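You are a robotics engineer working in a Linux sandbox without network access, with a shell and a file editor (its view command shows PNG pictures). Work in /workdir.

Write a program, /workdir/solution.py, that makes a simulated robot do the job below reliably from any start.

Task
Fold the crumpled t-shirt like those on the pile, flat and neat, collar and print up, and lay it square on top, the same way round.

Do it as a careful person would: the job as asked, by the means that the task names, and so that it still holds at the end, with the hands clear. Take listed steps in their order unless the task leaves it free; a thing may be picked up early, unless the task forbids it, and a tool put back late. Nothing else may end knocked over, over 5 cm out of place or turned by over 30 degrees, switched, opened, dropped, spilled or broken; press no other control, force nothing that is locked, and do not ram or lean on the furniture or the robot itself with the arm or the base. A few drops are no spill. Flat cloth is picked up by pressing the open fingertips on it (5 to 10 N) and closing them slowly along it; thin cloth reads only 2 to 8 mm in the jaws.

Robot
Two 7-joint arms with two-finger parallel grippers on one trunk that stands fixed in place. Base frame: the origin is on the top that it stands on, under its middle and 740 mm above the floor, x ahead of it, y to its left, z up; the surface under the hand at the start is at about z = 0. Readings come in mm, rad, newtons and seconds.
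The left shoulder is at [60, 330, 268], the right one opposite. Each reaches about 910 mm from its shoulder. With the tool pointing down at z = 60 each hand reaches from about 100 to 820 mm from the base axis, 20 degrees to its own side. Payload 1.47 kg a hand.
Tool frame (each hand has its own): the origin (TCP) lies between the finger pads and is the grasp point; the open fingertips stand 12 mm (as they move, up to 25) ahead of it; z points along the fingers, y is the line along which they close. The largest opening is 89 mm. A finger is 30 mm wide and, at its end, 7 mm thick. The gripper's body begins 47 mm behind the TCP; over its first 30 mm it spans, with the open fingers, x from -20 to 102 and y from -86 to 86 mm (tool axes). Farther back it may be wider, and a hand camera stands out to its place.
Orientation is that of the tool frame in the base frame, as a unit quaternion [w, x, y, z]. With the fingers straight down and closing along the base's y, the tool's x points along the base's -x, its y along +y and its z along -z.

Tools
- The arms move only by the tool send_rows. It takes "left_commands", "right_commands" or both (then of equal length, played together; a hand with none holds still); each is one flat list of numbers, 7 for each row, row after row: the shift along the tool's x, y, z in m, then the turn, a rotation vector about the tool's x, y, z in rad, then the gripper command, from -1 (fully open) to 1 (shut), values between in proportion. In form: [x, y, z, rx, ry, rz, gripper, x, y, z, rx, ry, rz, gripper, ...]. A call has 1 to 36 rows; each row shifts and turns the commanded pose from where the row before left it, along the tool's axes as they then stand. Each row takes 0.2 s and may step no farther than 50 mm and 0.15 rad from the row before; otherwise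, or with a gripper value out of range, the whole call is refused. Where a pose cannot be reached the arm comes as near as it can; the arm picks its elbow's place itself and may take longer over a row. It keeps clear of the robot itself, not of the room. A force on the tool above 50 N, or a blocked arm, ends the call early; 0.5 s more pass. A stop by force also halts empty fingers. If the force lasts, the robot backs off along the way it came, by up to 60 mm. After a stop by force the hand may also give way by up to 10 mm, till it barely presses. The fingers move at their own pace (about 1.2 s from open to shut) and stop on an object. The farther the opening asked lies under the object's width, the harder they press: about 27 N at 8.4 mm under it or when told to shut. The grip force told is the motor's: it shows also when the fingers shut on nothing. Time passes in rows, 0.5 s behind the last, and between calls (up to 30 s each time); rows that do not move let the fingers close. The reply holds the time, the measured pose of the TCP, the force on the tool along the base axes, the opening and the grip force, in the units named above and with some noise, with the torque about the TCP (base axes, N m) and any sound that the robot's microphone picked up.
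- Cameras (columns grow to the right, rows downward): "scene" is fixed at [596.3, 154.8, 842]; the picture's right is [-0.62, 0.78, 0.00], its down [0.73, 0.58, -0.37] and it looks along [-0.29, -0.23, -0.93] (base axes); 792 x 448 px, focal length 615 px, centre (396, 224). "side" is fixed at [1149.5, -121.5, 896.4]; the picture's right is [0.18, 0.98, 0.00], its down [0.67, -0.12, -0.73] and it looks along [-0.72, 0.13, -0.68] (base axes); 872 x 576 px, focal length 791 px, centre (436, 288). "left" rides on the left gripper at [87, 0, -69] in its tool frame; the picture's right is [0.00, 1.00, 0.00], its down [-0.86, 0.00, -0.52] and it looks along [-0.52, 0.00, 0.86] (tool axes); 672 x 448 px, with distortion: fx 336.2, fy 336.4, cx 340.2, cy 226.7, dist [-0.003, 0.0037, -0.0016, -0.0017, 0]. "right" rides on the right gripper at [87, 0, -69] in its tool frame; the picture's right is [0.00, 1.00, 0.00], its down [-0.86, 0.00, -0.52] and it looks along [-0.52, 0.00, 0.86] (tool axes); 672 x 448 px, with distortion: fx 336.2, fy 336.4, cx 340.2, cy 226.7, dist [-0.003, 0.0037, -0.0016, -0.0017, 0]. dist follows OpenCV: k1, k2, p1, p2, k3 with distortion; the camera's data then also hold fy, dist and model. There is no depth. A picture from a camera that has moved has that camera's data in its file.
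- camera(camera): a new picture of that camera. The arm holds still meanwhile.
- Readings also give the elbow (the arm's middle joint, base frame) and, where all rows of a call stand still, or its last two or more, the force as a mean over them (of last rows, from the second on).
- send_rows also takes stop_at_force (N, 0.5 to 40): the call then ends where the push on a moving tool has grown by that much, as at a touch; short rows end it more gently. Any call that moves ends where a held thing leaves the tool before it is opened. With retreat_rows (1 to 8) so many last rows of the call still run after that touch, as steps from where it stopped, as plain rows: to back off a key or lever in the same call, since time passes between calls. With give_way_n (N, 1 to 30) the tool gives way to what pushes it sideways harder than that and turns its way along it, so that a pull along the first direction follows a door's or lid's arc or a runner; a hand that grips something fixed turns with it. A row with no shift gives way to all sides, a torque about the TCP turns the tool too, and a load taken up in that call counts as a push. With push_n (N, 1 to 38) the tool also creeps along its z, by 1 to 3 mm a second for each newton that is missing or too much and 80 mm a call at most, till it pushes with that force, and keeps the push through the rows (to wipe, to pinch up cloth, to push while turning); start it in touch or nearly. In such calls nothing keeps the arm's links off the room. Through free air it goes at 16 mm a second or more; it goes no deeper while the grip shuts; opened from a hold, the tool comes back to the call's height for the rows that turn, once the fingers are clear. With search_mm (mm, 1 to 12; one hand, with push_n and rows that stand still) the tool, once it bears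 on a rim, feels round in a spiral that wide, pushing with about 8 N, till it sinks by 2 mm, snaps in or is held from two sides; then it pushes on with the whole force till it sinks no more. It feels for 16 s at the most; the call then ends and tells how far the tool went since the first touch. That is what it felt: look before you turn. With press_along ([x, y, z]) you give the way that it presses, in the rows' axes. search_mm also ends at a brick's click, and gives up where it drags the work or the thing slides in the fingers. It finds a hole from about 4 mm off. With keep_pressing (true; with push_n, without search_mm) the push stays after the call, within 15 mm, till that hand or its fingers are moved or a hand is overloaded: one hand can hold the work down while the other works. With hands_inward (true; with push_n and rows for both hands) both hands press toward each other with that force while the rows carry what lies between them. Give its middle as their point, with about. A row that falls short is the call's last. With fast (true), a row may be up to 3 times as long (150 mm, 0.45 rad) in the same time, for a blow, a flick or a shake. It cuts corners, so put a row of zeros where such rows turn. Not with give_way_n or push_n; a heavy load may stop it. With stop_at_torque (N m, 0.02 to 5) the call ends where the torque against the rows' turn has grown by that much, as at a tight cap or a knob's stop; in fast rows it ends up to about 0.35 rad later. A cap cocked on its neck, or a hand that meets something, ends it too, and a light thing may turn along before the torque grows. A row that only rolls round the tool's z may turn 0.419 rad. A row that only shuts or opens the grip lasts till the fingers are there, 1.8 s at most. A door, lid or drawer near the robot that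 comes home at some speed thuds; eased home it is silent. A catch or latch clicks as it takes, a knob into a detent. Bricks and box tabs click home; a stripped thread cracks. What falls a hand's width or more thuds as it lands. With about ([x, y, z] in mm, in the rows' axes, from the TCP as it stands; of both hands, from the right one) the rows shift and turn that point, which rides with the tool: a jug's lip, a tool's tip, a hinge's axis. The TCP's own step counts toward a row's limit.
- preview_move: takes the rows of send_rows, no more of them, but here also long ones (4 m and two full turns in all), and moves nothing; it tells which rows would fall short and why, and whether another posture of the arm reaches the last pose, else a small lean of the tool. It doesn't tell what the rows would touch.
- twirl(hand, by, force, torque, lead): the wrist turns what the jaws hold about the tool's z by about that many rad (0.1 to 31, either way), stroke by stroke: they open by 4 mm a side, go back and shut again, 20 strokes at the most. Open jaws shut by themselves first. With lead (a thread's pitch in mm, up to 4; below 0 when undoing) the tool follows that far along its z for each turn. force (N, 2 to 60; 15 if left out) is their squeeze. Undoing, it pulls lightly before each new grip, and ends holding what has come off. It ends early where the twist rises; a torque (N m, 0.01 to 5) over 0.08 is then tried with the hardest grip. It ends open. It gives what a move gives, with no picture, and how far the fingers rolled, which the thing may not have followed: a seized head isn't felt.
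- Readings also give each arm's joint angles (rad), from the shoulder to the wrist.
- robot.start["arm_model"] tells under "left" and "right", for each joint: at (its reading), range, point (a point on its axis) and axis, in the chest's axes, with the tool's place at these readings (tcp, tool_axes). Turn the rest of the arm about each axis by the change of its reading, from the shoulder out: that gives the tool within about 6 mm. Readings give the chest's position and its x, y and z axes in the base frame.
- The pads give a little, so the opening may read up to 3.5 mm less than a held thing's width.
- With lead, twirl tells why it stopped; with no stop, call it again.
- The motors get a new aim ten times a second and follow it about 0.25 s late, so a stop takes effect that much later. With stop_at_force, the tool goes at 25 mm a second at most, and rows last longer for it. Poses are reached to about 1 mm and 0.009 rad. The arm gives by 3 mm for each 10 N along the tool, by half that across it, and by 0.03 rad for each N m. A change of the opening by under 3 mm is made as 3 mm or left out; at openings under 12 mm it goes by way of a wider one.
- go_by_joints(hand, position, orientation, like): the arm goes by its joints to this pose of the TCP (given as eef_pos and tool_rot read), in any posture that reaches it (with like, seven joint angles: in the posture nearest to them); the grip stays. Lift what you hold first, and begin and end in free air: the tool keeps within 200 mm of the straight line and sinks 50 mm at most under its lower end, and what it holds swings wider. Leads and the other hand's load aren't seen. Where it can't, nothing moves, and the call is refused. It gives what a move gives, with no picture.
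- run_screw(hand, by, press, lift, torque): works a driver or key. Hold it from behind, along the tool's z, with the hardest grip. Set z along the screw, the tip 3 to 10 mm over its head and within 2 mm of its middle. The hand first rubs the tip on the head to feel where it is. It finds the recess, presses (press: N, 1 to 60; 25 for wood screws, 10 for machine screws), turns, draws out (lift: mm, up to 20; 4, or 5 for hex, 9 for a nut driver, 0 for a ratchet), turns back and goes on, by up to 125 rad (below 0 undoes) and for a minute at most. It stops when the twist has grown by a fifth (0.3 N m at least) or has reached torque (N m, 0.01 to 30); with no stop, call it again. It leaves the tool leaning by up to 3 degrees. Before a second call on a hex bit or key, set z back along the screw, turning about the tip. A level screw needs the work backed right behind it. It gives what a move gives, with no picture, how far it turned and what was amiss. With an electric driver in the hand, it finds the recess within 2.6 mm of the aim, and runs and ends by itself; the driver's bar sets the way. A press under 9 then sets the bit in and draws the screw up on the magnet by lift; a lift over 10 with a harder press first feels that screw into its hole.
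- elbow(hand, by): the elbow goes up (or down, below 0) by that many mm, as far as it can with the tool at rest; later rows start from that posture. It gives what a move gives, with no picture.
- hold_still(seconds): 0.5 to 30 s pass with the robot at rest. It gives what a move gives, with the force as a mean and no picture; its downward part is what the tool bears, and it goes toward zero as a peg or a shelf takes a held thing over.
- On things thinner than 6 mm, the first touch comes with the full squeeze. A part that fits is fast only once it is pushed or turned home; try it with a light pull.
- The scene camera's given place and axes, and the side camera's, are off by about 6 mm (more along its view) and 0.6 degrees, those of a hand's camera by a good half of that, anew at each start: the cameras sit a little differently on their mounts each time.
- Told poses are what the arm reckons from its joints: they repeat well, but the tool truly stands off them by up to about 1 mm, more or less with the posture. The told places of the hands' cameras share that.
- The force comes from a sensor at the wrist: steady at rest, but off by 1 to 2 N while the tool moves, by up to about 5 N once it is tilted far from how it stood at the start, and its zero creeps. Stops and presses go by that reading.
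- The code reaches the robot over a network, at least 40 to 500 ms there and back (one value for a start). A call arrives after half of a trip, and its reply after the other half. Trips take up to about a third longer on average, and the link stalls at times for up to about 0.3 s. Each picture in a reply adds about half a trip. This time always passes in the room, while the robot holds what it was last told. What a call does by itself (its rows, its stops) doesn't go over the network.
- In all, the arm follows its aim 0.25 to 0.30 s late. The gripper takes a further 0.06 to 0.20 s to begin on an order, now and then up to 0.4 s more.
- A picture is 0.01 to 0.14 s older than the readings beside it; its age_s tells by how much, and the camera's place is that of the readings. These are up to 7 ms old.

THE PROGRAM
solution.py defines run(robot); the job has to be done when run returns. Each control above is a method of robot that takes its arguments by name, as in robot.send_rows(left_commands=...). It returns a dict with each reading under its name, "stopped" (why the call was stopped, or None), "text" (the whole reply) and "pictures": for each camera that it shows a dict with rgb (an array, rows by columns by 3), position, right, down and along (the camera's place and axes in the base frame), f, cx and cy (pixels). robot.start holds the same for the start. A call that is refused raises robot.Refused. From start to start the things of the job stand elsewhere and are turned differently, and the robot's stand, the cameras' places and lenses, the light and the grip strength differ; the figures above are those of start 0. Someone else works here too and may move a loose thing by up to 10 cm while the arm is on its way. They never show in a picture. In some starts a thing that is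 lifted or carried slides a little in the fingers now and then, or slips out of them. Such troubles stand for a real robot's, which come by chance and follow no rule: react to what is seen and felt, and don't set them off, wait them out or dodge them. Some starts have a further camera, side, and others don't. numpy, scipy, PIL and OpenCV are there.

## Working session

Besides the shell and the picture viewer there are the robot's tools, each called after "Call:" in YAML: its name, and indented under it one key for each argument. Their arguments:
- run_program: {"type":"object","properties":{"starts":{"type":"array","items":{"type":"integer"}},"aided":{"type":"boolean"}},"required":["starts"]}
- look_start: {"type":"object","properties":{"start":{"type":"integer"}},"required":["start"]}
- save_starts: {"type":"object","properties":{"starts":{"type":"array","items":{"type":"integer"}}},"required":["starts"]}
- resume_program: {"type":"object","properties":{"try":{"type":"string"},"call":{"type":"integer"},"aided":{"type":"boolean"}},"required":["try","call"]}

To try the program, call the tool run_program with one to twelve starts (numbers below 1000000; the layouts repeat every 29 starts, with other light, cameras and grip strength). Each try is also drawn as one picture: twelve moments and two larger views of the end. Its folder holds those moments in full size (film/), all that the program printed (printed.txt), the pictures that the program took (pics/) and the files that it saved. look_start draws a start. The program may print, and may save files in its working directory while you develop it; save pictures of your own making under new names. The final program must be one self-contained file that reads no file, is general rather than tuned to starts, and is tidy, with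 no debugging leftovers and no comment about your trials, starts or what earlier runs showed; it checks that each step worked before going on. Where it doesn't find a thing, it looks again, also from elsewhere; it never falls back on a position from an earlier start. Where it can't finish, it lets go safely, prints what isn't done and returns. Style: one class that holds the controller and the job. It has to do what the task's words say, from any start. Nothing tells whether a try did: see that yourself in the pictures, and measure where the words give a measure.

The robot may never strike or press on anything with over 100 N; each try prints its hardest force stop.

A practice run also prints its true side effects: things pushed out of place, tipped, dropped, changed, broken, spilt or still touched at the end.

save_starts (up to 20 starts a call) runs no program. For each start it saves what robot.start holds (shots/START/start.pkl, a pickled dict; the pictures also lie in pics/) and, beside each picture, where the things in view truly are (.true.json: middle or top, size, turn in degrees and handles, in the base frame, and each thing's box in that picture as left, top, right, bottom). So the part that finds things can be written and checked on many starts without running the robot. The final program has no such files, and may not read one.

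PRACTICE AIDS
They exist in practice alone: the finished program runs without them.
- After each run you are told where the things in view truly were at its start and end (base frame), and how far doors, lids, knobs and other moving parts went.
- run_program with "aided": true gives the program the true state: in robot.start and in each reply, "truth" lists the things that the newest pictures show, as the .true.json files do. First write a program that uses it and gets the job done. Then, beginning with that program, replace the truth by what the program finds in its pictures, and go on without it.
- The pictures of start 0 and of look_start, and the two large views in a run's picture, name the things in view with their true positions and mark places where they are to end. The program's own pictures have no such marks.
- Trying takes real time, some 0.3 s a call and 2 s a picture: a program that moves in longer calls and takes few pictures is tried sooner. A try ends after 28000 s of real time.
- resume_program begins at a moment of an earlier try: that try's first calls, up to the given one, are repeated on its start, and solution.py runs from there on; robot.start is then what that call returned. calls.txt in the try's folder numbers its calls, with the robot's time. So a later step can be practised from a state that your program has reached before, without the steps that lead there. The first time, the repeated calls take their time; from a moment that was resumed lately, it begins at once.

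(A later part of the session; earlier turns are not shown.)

View /tmp/a.png

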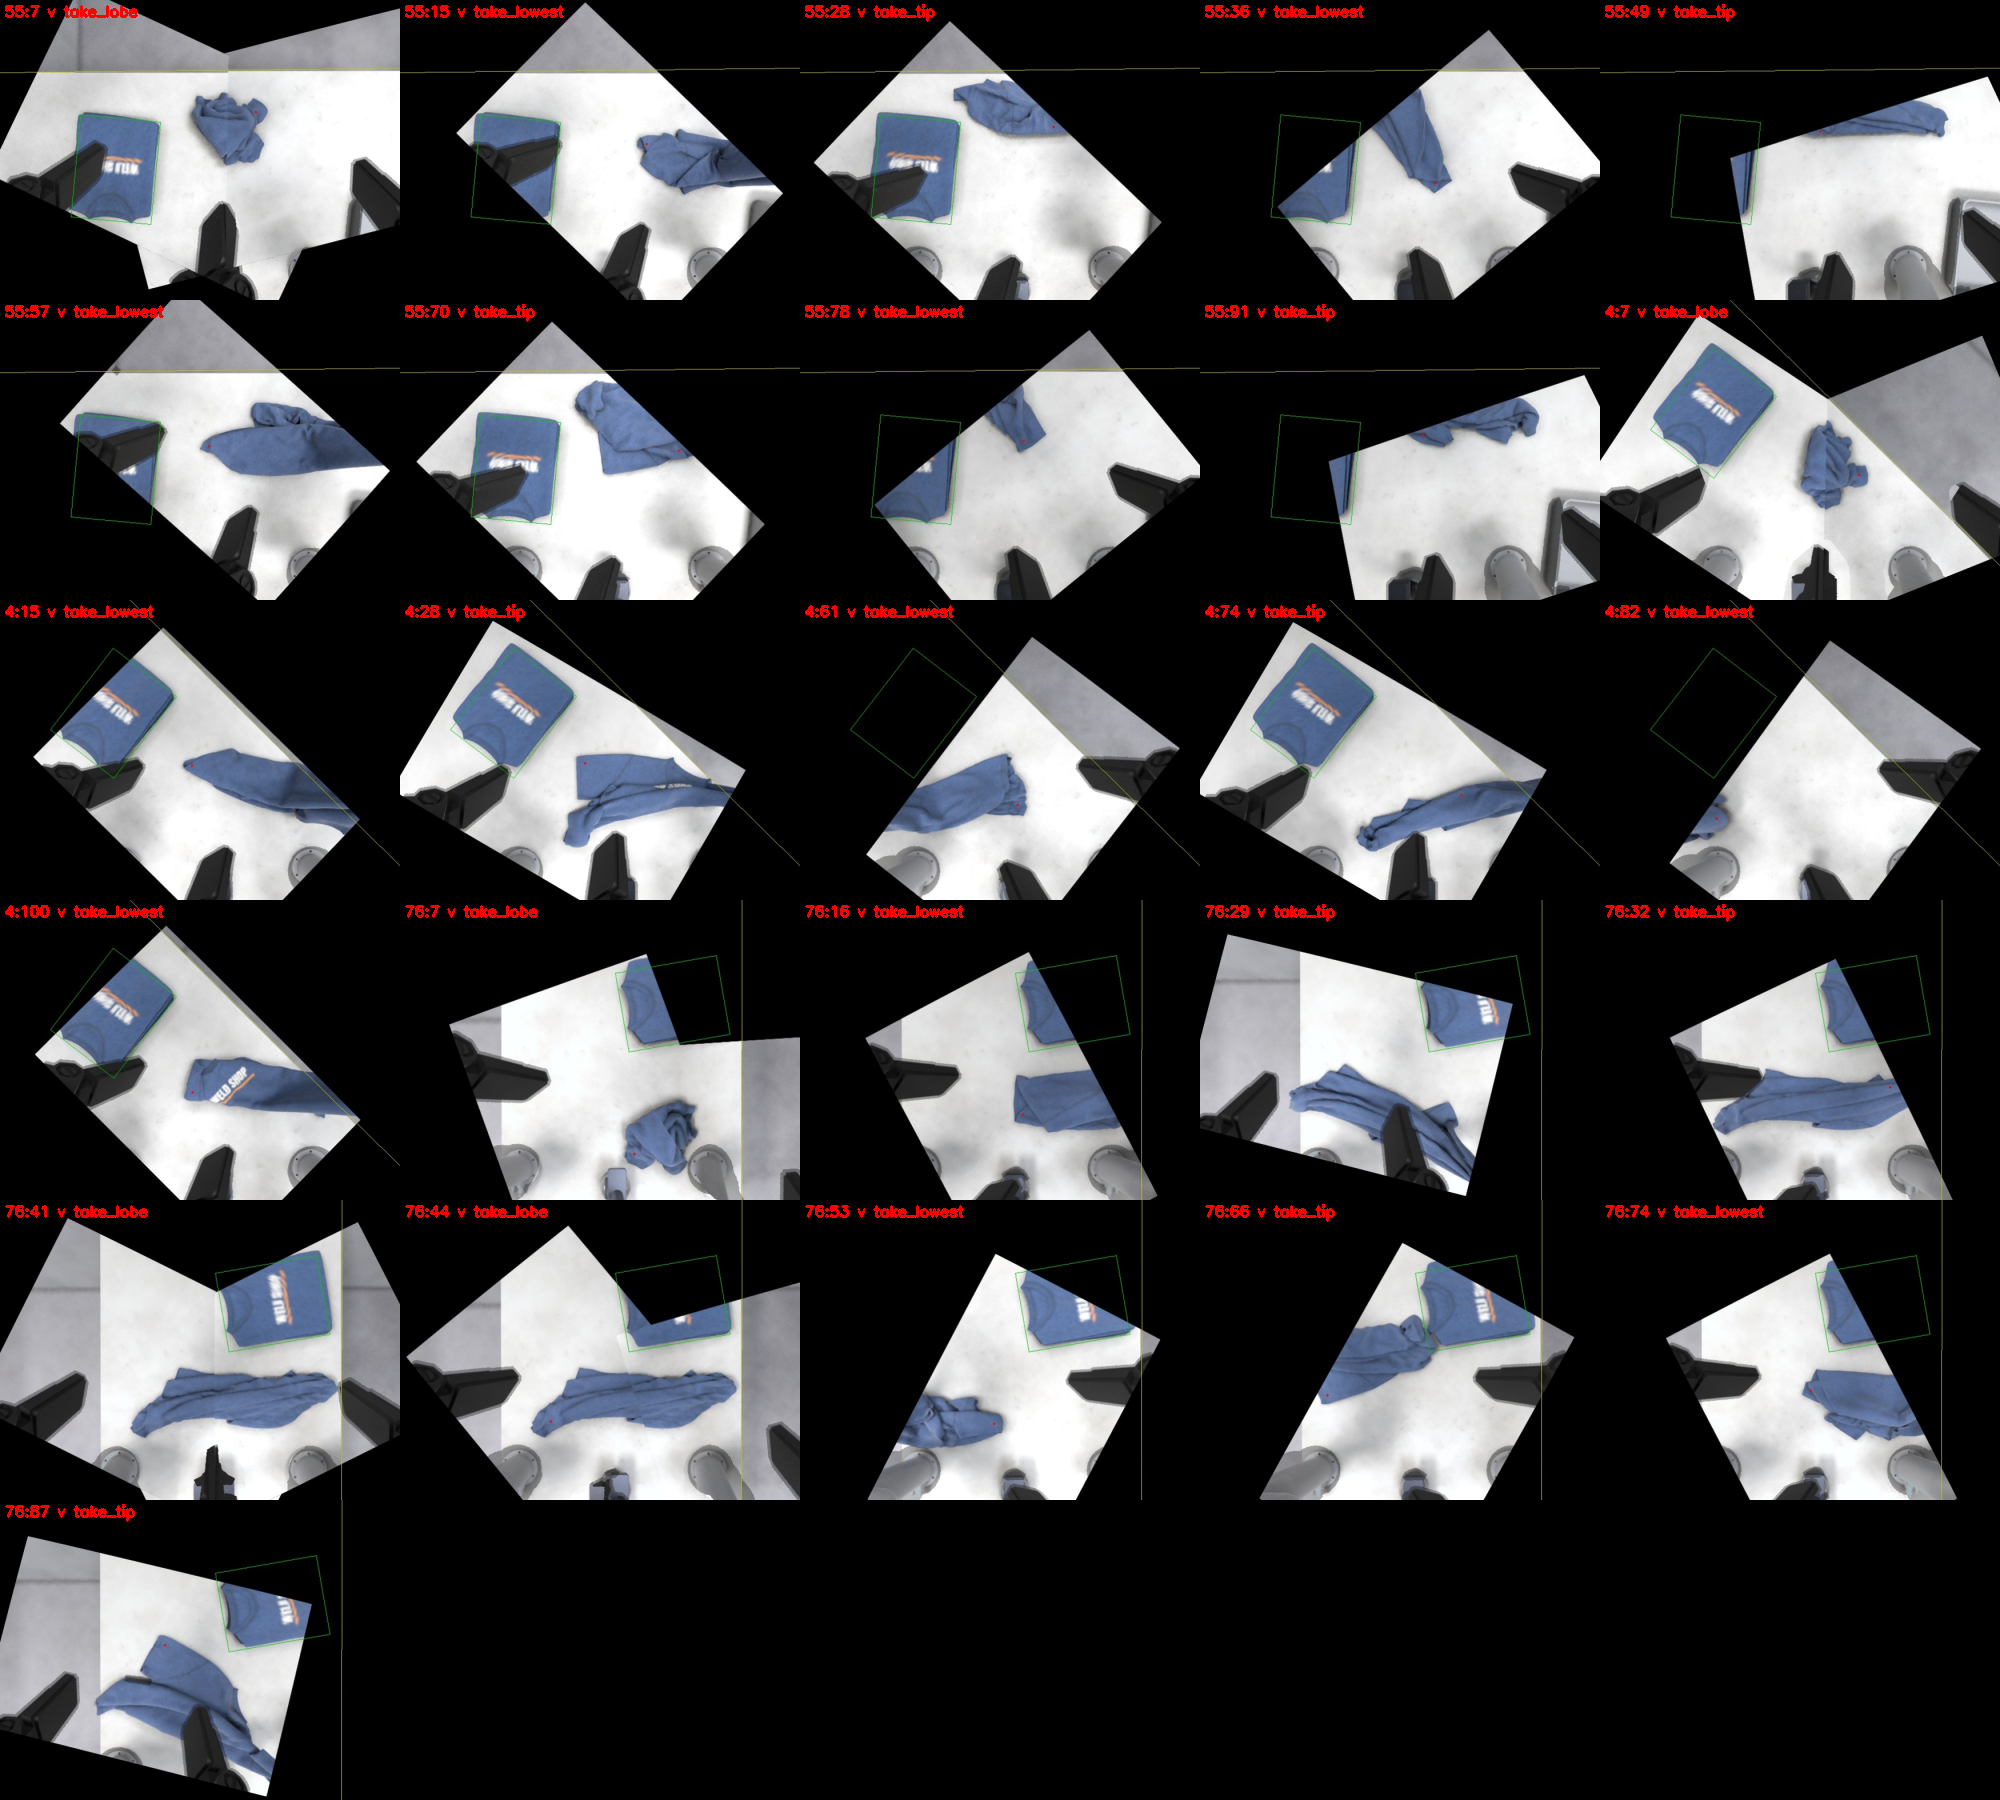

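```bash
cd /workdir/w; wc -l main.py; cat ed.py; sed -n 1,420p main.py
```

```text
1238 main.py
m=open('/workdir/w/main.py').read()
def rep(a,b,cnt=1):
    global m
    assert m.count(a)>=1,a
    assert cnt==0 or m.count(a)==cnt,(m.count(a),a)
    m=m.replace(a,b)
def cut(start,end,new):
    global m
    i=m.index(start); j=m.index(end,i)
    m=m[:i]+new+m[j:]
def save(): open('/workdir/w/main.py','w').write(m)
"""Fold the crumpled t-shirt and lay it on the pile.

The shirt is opened by its lowest tips, laid out by its hem and halved. Then it is hung from one crease and laid on the
pile with both sides turned under. Each of these is a pinch, a taut hang and a drape. A pile that one hand can't reach
across is slid toward that hand for the last step, and slid back afterwards.

Places in the plane are complex numbers x + iy in mm. A frame is (origin, unit direction); a shirt's frame starts on
the orange line of its print and points to the collar. A hand's state is [x, y, z, heading, lean x, lean y]: where
its fingertips are, and how it is rolled and tilted, in degrees.
"""
import cv2
import numpy as np
from scipy import ndimage
from scipy.spatial.transform import Rotation

HANDS = ("left", "right")
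UP = np.array([0.0, 0.0, 1.0])
TIP = 24.0              # fingertips ahead of the TCP
OPEN = 89.0             # widest opening
PATIENCE = 600.0        # seconds after which the shirt is not opened any more
OPENING_TIME = 100.0    # seconds that it takes at least to open it
ATTEMPTS = 10
TROUBLE = (RuntimeError, ValueError, IndexError, ArithmeticError)

# The shirt in its own frame.
COLLAR, SHOULDER, FOLD, HEM = 225.0, 187.0, -135.0, -460.0
NECK, SIDE, SLEEVE = 75.0, 230.0, 365.0
CREASE = 139.0          # from the middle to where a side is turned under

# How far the hands can be drawn apart when they hold these parts of it.
HEM_SPAN, SLEEVE_SPAN, DIAGONAL_SPAN = (360.0, 510.0), (545.0, 695.0), 655.0

# The pile in the frame of its top shirt.
PILE_MIDDLE, PILE_LENGTH, PILE_WIDTH, PILE_TOP = 40.0, 360.0, 280.0, 40.0
ROOM = 1110.0           # the least sum of the distances from the robot to the table's edge and to the pile

# Folding it onto the pile.
CENTRE = 11.0           # the drape is aimed this far aside, since the cloth falls short of the hands
BEYOND = 12.0           # how far the hands go past the far crease
REACH = 908.0           # of the fingertips from the shoulder, with the hand leaning


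def unit(angle):
    return np.exp(1j * np.radians(angle))


def azimuth(place):
    return np.degrees(np.angle(place))


def wrap(angle):
    return (angle + 180.0) % 360.0 - 180.0


def norm(vector):
    return np.linalg.norm(vector, axis=-1)


def flat(point):
    point = np.asarray(point, float)
    return point[..., 0] + 1j * point[..., 1]


def solid(place, z):
    return np.stack(np.broadcast_arrays(np.real(place), np.imag(place), z), -1)


def stance(place, z, heading, lean=0j):
    return np.stack(np.broadcast_arrays(np.real(place), np.imag(place), z, heading, np.real(lean), np.imag(lean)), -1)


def patch(x0, x1, y0, y1, step):
    """A grid of places."""
    return np.arange(x0, x1 + 1e-6, step)[:, None] + 1j * np.arange(y0, y1 + 1e-6, step)


def world(frame, local):
    return frame[0] + frame[1] * local


def local(frame, place):
    return (place - frame[0]) / frame[1]


def excess(amount):
    """A cost that is nil below zero and grows ever faster above."""
    return np.maximum(amount, 0) ** 2 / 40


def other(hand):
    return HANDS[hand == "left"]


class ShirtFolder:
    """The controller and the job. A step that doesn't work raises RuntimeError."""

    def __init__(self, robot):
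        self.robot = robot
        self.now = robot.start
        self.grip = dict.fromkeys(HANDS, OPEN)
        chest = np.array(robot.start["chest axes"], float).T
        models = robot.start["arm_model"]
        self.shoulder = {h: chest @ models[h]["point"][0] + robot.start["chest position"] for h in HANDS}
        self.sense = {h: np.sign(models[h]["axis"][0][2]) for h in HANDS}
        self.white, self.views = {}, []
        self.pile = None        # frame of the pile's top shirt
        self.home = None        # frame from which the pile was slid away, as long as it isn't back
        self.leeway = 0.0       # how far the pile has to give way while the shirt is opened
        self.brink = None       # frame on the table's far edge, pointing outward
        self.middle = 380 + 0j  # the middle of the free part of the table
        self.shirt = None       # frame in which the shirt was last laid
        self.hold = None        # "sleeve" or "hem", where it is known by what the shirt is held
        self.lifted = False     # whether the present step has lifted the shirt
        self.stacked = False    # whether the shirt has been brought over the pile

    def call(self, name, **arguments):
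        try:
            reply = getattr(self.robot, name)(**arguments)
        except self.robot.Refused as refusal:
            raise RuntimeError(f"{name} was refused: {refusal}") from None
        if "left_eef_pos" in reply:
            self.now = reply
        return reply

    # ------------------------------------------------------------------ the arms' geometry

    def axes(self, hand):
        w, x, y, z = self.now[hand + "_tool_rot"]
        return Rotation.from_quat([x, y, z, w])

    def tip(self, hand):
        return np.array(self.now[hand + "_eef_pos"], float) + self.axes(hand).apply(TIP * UP)

    def width(self, hand):
        return self.now[hand + "_width"]

    def holds(self, hand):
        return self.grip[hand] == 0 and 0.8 < self.width(hand) < 20

    def bearing(self, hand, place):
        return azimuth(place - flat(self.shoulder[hand]))

    def state(self, hand):
        axes, tip = self.axes(hand), self.tip(hand)
        z = axes.apply(UP)
        lean = unit(azimuth(flat(z))) * np.degrees(np.arccos(np.clip(-z[2], -1, 1)))
        heading = azimuth(flat((self.tilt(lean).inv() * axes).apply([1, 0, 0])))
        bearing = self.bearing(hand, flat(tip))
        return stance(flat(tip), tip[2], bearing + wrap(heading - bearing), lean)

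    @staticmethod
    def tilt(lean):
        return Rotation.from_rotvec(solid(-1j * lean, 0), degrees=True)

    def poses(self, states):
        """The TCP's positions and rotations."""
        roll = Rotation.from_euler("zx", np.c_[-states[:, 3], np.full(len(states), 180)], degrees=True)
        axes = self.tilt(flat(states[:, 4:])) * roll
        return states[:, :3] - axes.apply(TIP * UP), axes

    def wrist(self, hand, states):
        """Where the wrist joint and the flange are."""
        lean = flat(states[..., 4:]) * np.pi / 180
        z = solid(lean * np.sinc(abs(lean) / np.pi), -np.cos(abs(lean)))
        flange = states[..., :3] - (247 + TIP) * z
        offset = np.cross(z, solid(unit(self.bearing(hand, flat(states[..., :3] - 100 * z)) + 90), 0))
        return flange - 76 * offset / np.maximum(norm(offset), 1e-6)[..., None], flange

    def strain(self, hand, states):
        """By how many mm the wrist is outside the shell in which the arm moves freely."""
        d = self.wrist(hand, states)[0] - self.shoulder[hand]
        return (np.maximum(norm(d) - 622, 0) + np.maximum(205 - norm(d), 0)
                + np.maximum(np.minimum(150 - abs(flat(d)), 260 - d[..., 2]), 0))

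    def reachable(self, hand, states):
        """The states with as much lean added, away from the shoulder or toward it, as the reach asks."""
        states = np.array(states, float, ndmin=2)
        extra = np.arange(-35.0, 120.0)
        options = states[:, None] + stance(0j, 0, 0, extra * unit(self.bearing(hand, flat(states)))[:, None])
        return options[np.arange(len(states)), np.argmin(self.strain(hand, options) + 0.25 * abs(extra), 1)]

    def body(self, hand, states, elbow=None):
        """Centres and radii of spheres that cover the arm; the last four are the gripper."""
        tcp, axes = self.poses(states)
        wrist, flange = self.wrist(hand, states)
        shoulder = np.broadcast_to(self.shoulder[hand], wrist.shape)
        if elbow is None:
            d = wrist - shoulder
            reach = np.minimum(norm(d), 648)
            bend = np.arccos(np.clip((298 ** 2 + reach ** 2 - 351 ** 2) / (2 * 298 * reach), -1, 1))
            pitch = np.arctan2(d[:, 2], abs(flat(d))) + bend
            elbow = shoulder + 298 * solid(unit(azimuth(flat(d))) * np.cos(pitch), np.sin(pitch))
        links = ((shoulder * [1, 1, 0.1], shoulder, 4, 66), (shoulder, elbow, 5, 68), (elbow, wrist, 6, 58),
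                 (flange, flange + (tcp - flange) * 0.62, 4, 46))
        spheres = [(a + (b - a) * t, radius) for a, b, count, radius in links for t in np.linspace(0, 1, count)]
        spheres += [(tcp + axes.apply(point), 31) for point in ((0, 45, -55), (0, -45, -55), (76, 0, -70), (0, 0, 0))]
        return np.stack([centre for centre, _ in spheres], 1), np.array([radius for _, radius in spheres])

    def gap(self, left, right):
        """The gap between the arms for each pair of states."""
        (a, ra), (b, rb) = self.body("left", left), self.body("right", right)
        return (norm(a[:, :, None] - b[:, None]) - ra[:, None] - rb).min((1, 2))

    def clearance(self, left, right):
        """The gap between the arms, or between one of them and the mast, whichever is less."""
        gap = self.gap(left, right)
        for centres, radii in (self.body("left", left), self.body("right", right)):
            gap = np.minimum(gap, (abs(flat(centres)) - radii - np.where(centres[..., 2] < 130, 35, 0)).min(1))
        return gap

    def depth(self, states, opening):
        """How far the lowest part of a tilted gripper lies under the middle of its fingertips."""
        parts = [(x, y * side, z) for side in (1, -1) for x, y, z in (
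            (15, opening / 2 + 7, 0), (-15, opening / 2 + 7, 0), (102, 25, -71), (-20, 50 + 0.4 * opening, -71),
            (20, 50 + 0.4 * opening, -71), (-46, 0, -150))]
        return -(self.poses(states)[1].as_matrix()[:, 2] @ np.transpose(parts)).min(1)

    # ------------------------------------------------------------------ motion

    def tracks(self, paths, step):
        """Cut the hands' paths through their way points into rows that they run together."""
        last = {h: self.state(h) for h in paths}
        tracks = {h: [] for h in paths}
        for k in range(max(map(len, paths.values()))):
            dense, effort = {}, 1e-6
            for h, path in paths.items():
                goal = np.array(path[min(k, len(path) - 1)], float)
                bearing = self.bearing(h, flat(goal))
                goal[3] = bearing + wrap(goal[3] - bearing)
                dense[h] = self.reachable(h, np.linspace(last[h], goal, 41))
                dense[h][0] = tracks[h][-1][-1] if k else last[h]
                last[h] = goal
                tcp, axes = self.poses(dense[h])
                turns = (axes[:-1].inv() * axes[1:]).magnitude()
                effort = np.maximum(effort, np.maximum(norm(np.diff(tcp, axis=0)) / step, turns / 0.14))
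            effort = np.r_[0, np.cumsum(effort)]
            marks = np.linspace(0, effort[-1], int(np.ceil(effort[-1])) + 1)[1:]
            for h in paths:
                tracks[h].append(np.stack([np.interp(marks, effort, column) for column in dense[h].T], 1))
        return {h: np.vstack(parts) for h, parts in tracks.items()}

    def rows(self, hand, track):
        here, turned, rows = np.array(self.now[hand + "_eef_pos"], float), self.axes(hand), []
        tcp, axes = self.poses(track)
        for k in range(len(track)):
            shift, turn = turned.inv().apply(tcp[k] - here), (turned.inv() * axes[k]).as_rotvec()
            shift, turn = shift * min(1, 49.8 / (norm(shift) + 1e-9)), turn * min(1, 0.149 / (norm(turn) + 1e-9))
            rows += [*shift / 1000, *turn, 1 - 2 * self.grip[hand] / OPEN]
            here, turned = here + turned.apply(shift), turned * Rotation.from_rotvec(turn)
        return [float(value) for value in rows]

    def move(self, paths, step=47.0, rest=0, slack=15.0, **options):
        """Run the hands through their way points, skipping rows that fall short; they must end within slack mm."""
        tracks = {h: np.vstack([t] + [t[-1]] * rest) for h, t in self.tracks(paths, step).items()}
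        gaps = self.gap(*np.broadcast_arrays(*(tracks.get(h, self.state(h)[None]) for h in HANDS)))
        if gaps.min() < min(gaps[0], 0) - 15:
            raise RuntimeError("the arms would meet")
        for _ in range(10):
            part = {h: track[:35] for h, track in tracks.items()}
            reply = self.call("send_rows", **{h + "_commands": self.rows(h, t) for h, t in part.items()}, **options)
            for h in HANDS:
                if self.grip[h] == 0 and not self.holds(h):
                    self.grip[h] = 60
                    raise RuntimeError(f"the cloth left the {h} hand")
            if reply["stopped"]:
                if "stop_at_force" in options:
                    return
                raise RuntimeError("a move was stopped: " + reply["stopped"])
            misses = np.max([norm((t - self.state(h)) * [1, 1, 1, 2, 2, 2]) for h, t in part.items()], 0)
            done = len(misses) if misses[-1] < 10 else np.argmin(misses) + 2
            if done >= len(next(iter(tracks.values()))):
                break
            tracks = {h: track[done:] for h, track in tracks.items()}
        if max(norm(self.tip(h) - track[-1, :3]) for h, track in tracks.items()) > slack:
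            raise RuntimeError("a hand fell short of its goal")

    def routes(self, hand, start, goal):
        """Ways from one state to another in three legs: straight, early, late, and round, back or over something."""
        goal = goal + stance(0j, 0, self.bearing(hand, flat(goal)) + wrap(goal[3] - self.bearing(hand, flat(goal))) - goal[3])
        rise, back = stance(0j, goal[2] - start[2], 0), stance(-130 * unit(self.bearing(hand, flat(start))), 0, 0)
        aside, above = stance(150j if hand == "left" else -150j, 0, 0), stance(0j, 170, 0)
        vias = [np.linspace(start, goal, 4)[1:3], (goal, goal), (start, start), (start + rise, goal), (start, goal - rise)]
        vias += [pair for shift in (aside, back, aside + back, above) for pair in ((start + shift, goal + shift), (start + shift, start + shift + rise))]
        return np.array([[start, *pair, goal] for pair in vias])

    def detour(self, starts, goals):
        """Way points for hands that go to these goals: the shortest on which the arms keep clear of each other."""
        routes, states, costs = {}, {}, {}
        for h in HANDS:
            routes[h] = self.routes(h, starts[h], goals[h]) if h in goals else np.tile(starts[h], (1, 4, 1))
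            states[h] = np.linspace(routes[h][:, :-1], routes[h][:, 1:], 6, axis=2).reshape(-1, 6)
            states[h] = self.reachable(h, states[h]).reshape(len(routes[h]), -1, 6)
            cramped = self.strain(h, states[h]) + np.maximum(170 - abs(flat(states[h])), 0)
            costs[h] = 0.02 * norm(np.diff(routes[h][..., :3], axis=1)).sum(1) + cramped.max(1) + np.arange(len(cramped))
        i, j = np.indices((len(costs["left"]), len(costs["right"]))).reshape(2, -1)
        left, right = states["left"][i], states["right"][j]
        gap = self.gap(left.reshape(-1, 6), right.reshape(-1, 6)).reshape(len(i), -1)
        span = norm(left[..., :3] - right[..., :3]) * all(map(self.holds, HANDS))
        crush = np.maximum(min(35, gap[0, 0], gap[0, -1]) - gap.min(1), 0)
        k = np.argmin(costs["left"][i] + costs["right"][j] + 2 * crush + np.maximum(span.max(1) - max(*span[0, [0, -1]], 350), 0))
        return {h: list(routes[h][index[k], 1 if k else 3:]) for h, index in zip(HANDS, (i, j)) if h in goals}

    def travel(self, paths, **options):
        """Move through free air, with detours between the way points where the arms are in each other's way."""
        last, ways = {h: self.state(h) for h in HANDS}, {h: [] for h in paths}
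        for goals in zip(*paths.values()):
            for h, points in self.detour(last, dict(zip(paths, goals))).items():
                ways[h] += points
                last[h] = points[-1]
        self.move(ways, **options)

    def fingers(self, hands, openings, **options):
        """Set the fingers to one opening after the other, with the hands at rest."""
        rows = [float(value) for opening in openings for value in (0, 0, 0, 0, 0, 0, 1 - 2 * opening / OPEN)]
        self.grip.update(dict.fromkeys(hands, openings[-1]))
        stopped = self.call("send_rows", **{h + "_commands": rows for h in hands}, **options)["stopped"]
        if stopped and "push_n" in options:
            raise RuntimeError("a pinch was stopped: " + stopped)

    def unwind(self, hand):
        """Go by the joints to a lookout in front of the shoulder, with the elbow up and the wrist unwound."""
        goal = self.upright(hand, flat(self.shoulder[hand]) + 345 * unit(-17 if hand == "left" else 17), 520, 36)
        tcp, axes = self.poses(goal[None])
        like = np.array([np.radians(goal[3]) * self.sense[hand], 0, 0, 1.7, 0, 1, 0])
        self.call("go_by_joints", hand=hand, position=tcp[0].tolist(),
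                  orientation=np.roll(axes.as_quat()[0], 1).tolist(), like=like.tolist())

    def wound(self, hand):
        joints = self.now[hand + "_joint angles"]
        return abs(joints[2]) > 1.1 or abs(joints[4]) > 1.5

    def upright(self, hand, place, z, lean=0.0):
        """The state with the wrist unwound and the fingers tilted away from the shoulder."""
        bearing = self.bearing(hand, place)
        return stance(place, z, bearing, lean * unit(bearing))

    def berth(self, hand):
        """Where a hand waits."""
        return flat(self.shoulder[hand]) + 330 * unit(15 if hand == "left" else -15)

    def waiting(self, hand):
        return self.upright(hand, self.berth(hand), 470, 31)

    def make_way(self, hand):
        """Send the other hand to wait, so that this one can work alone. If it holds the shirt, it keeps it over the table."""
        idle = other(hand)
        self.travel({idle: [self.nook(idle, self.berth(idle), 720) if self.holds(idle) else self.waiting(idle)]}, slack=80)

    def pair(self):
        """The middle between the hands, the azimuth from the right to the left one and their distance."""
        left, right = flat(self.tip("left")), flat(self.tip("right"))
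        return (left + right) / 2, 90 + wrap(azimuth(left - right) - 90), abs(left - right)

    @staticmethod
    def apart(places, distance):
        """The shifts that bring the hands from these places to at least this distance from each other."""
        middle = np.mean(list(places.values()))
        return {h: unit(azimuth(place - middle)) * max(distance / 2 - abs(place - middle), 0) * (len(places) - 1)
                for h, place in places.items()}

    def splay(self, angle, span):
        """The leans of both hands that keep their bodies and cameras apart when their holds are close."""
        inward = np.array([-1, 1])
        facing = inward * unit(np.array([self.state(h)[3] for h in HANDS]) - self.pair()[1]).real
        return inward * unit(angle) * np.clip((210 - span) / 3, 0, 28) * (0.65 + 0.35 * facing)

    def carry(self, ways, **options):
        """Move both hands as one, through (middle, azimuth, distance, z, lean); the last two may be given per hand."""
        last = [*self.pair(), np.array([self.tip(h)[2] for h in HANDS]), ways[0][4]]
        twist = {h: self.state(h)[3] - last[1] for h in HANDS}
        paths = {h: [] for h in HANDS}
        for way in ways:
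            count = int(abs(way[1] - last[1]) // 18) + 1
            for t in np.linspace(0, 1, count + 1)[1:]:
                middle, angle, span, heights, leans = (a + (b - a) * t for a, b in zip(last, way))
                for h, side, z, lean in np.broadcast(HANDS, (0.5, -0.5), heights, leans + self.splay(angle, span)):
                    place = middle + unit(angle) * span * side
                    bearing = self.bearing(h, place)
                    paths[h].append(stance(place, z, bearing + np.clip(angle + twist[h] - bearing, -155, 155), lean))
            last = way
        self.move(paths, **options)

    # ------------------------------------------------------------------ pinching

    def stances(self, hand, place, floor, ridge, goal, turn):
        """Costs and states for pinching up a ridge of this azimuth, which is then turned and brought to the goal."""
        heading, skew, lean = (grid.ravel() for grid in np.meshgrid(
            [ridge, ridge + 180], [0, -20, 20, -40, 40], [-15, -8, 0, 10, 20, 30, 38, 45, 52]))
        bearing = self.bearing(hand, place)
        heading = bearing + wrap(heading + skew - bearing)
        states = stance(place, floor, heading, lean * unit(heading))
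        roll = np.maximum(abs(heading - bearing), abs(heading + turn - self.bearing(hand, goal)))
        cost = 2 * abs(skew) + abs(lean) + 3 * self.strain(hand, states) + 0.1 * roll + 4 * np.maximum(roll - 150, 0)
        arrival = self.reachable(hand, stance(goal, PILE_TOP, heading + turn))
        return cost + np.maximum(self.depth(arrival, 34) - 20, 0), states

    def pinch(self, places, ridge, goals=None, opening=42.0, force=7.0, thickness=6.0, least=1.9):
        """Press the open fingertips on the cloth at these places and close them along it; tell where they hold it.

        A hand that gets less than `least` mm of cloth tries again, a little farther in."""
        goals = goals or places
        turn = 0.0
        if len(places) == 2:
            turn = np.diff([wrap(azimuth(p["left"] - p["right"]) - 90) for p in (places, goals)])[0]
        costs, states = {}, {}
        for h in HANDS:
            costs[h], states[h] = np.zeros(1), self.state(h)[None]
            if h in places:
                floor = PILE_TOP * (self.on_pile(places[h]) > -25)
                cost, options = self.stances(h, places[h], floor, ridge, goals[h], turn)
                if len(places) == 2:
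                    cost -= 15 * (unit(options[:, 3]) / unit(azimuth(places[h] - places[other(h)]))).real
                best = np.argsort(cost)[:24]
                costs[h], states[h] = cost[best], options[best]
        i, j = np.indices((len(costs["left"]), len(costs["right"]))).reshape(2, -1)
        gap = self.clearance(states["left"][i], states["right"][j])
        k = np.argmin(costs["left"][i] + costs["right"][j] + 0.3 * np.maximum(90 - gap, 0) + 5 * np.maximum(25 - gap, 0))
        todo, places = {h: states[h][index[k]] for h, index in zip(HANDS, (i, j)) if h in places}, dict(places)
        for attempt in range(3):
            wide = min(opening + 12 * attempt, OPEN)
```

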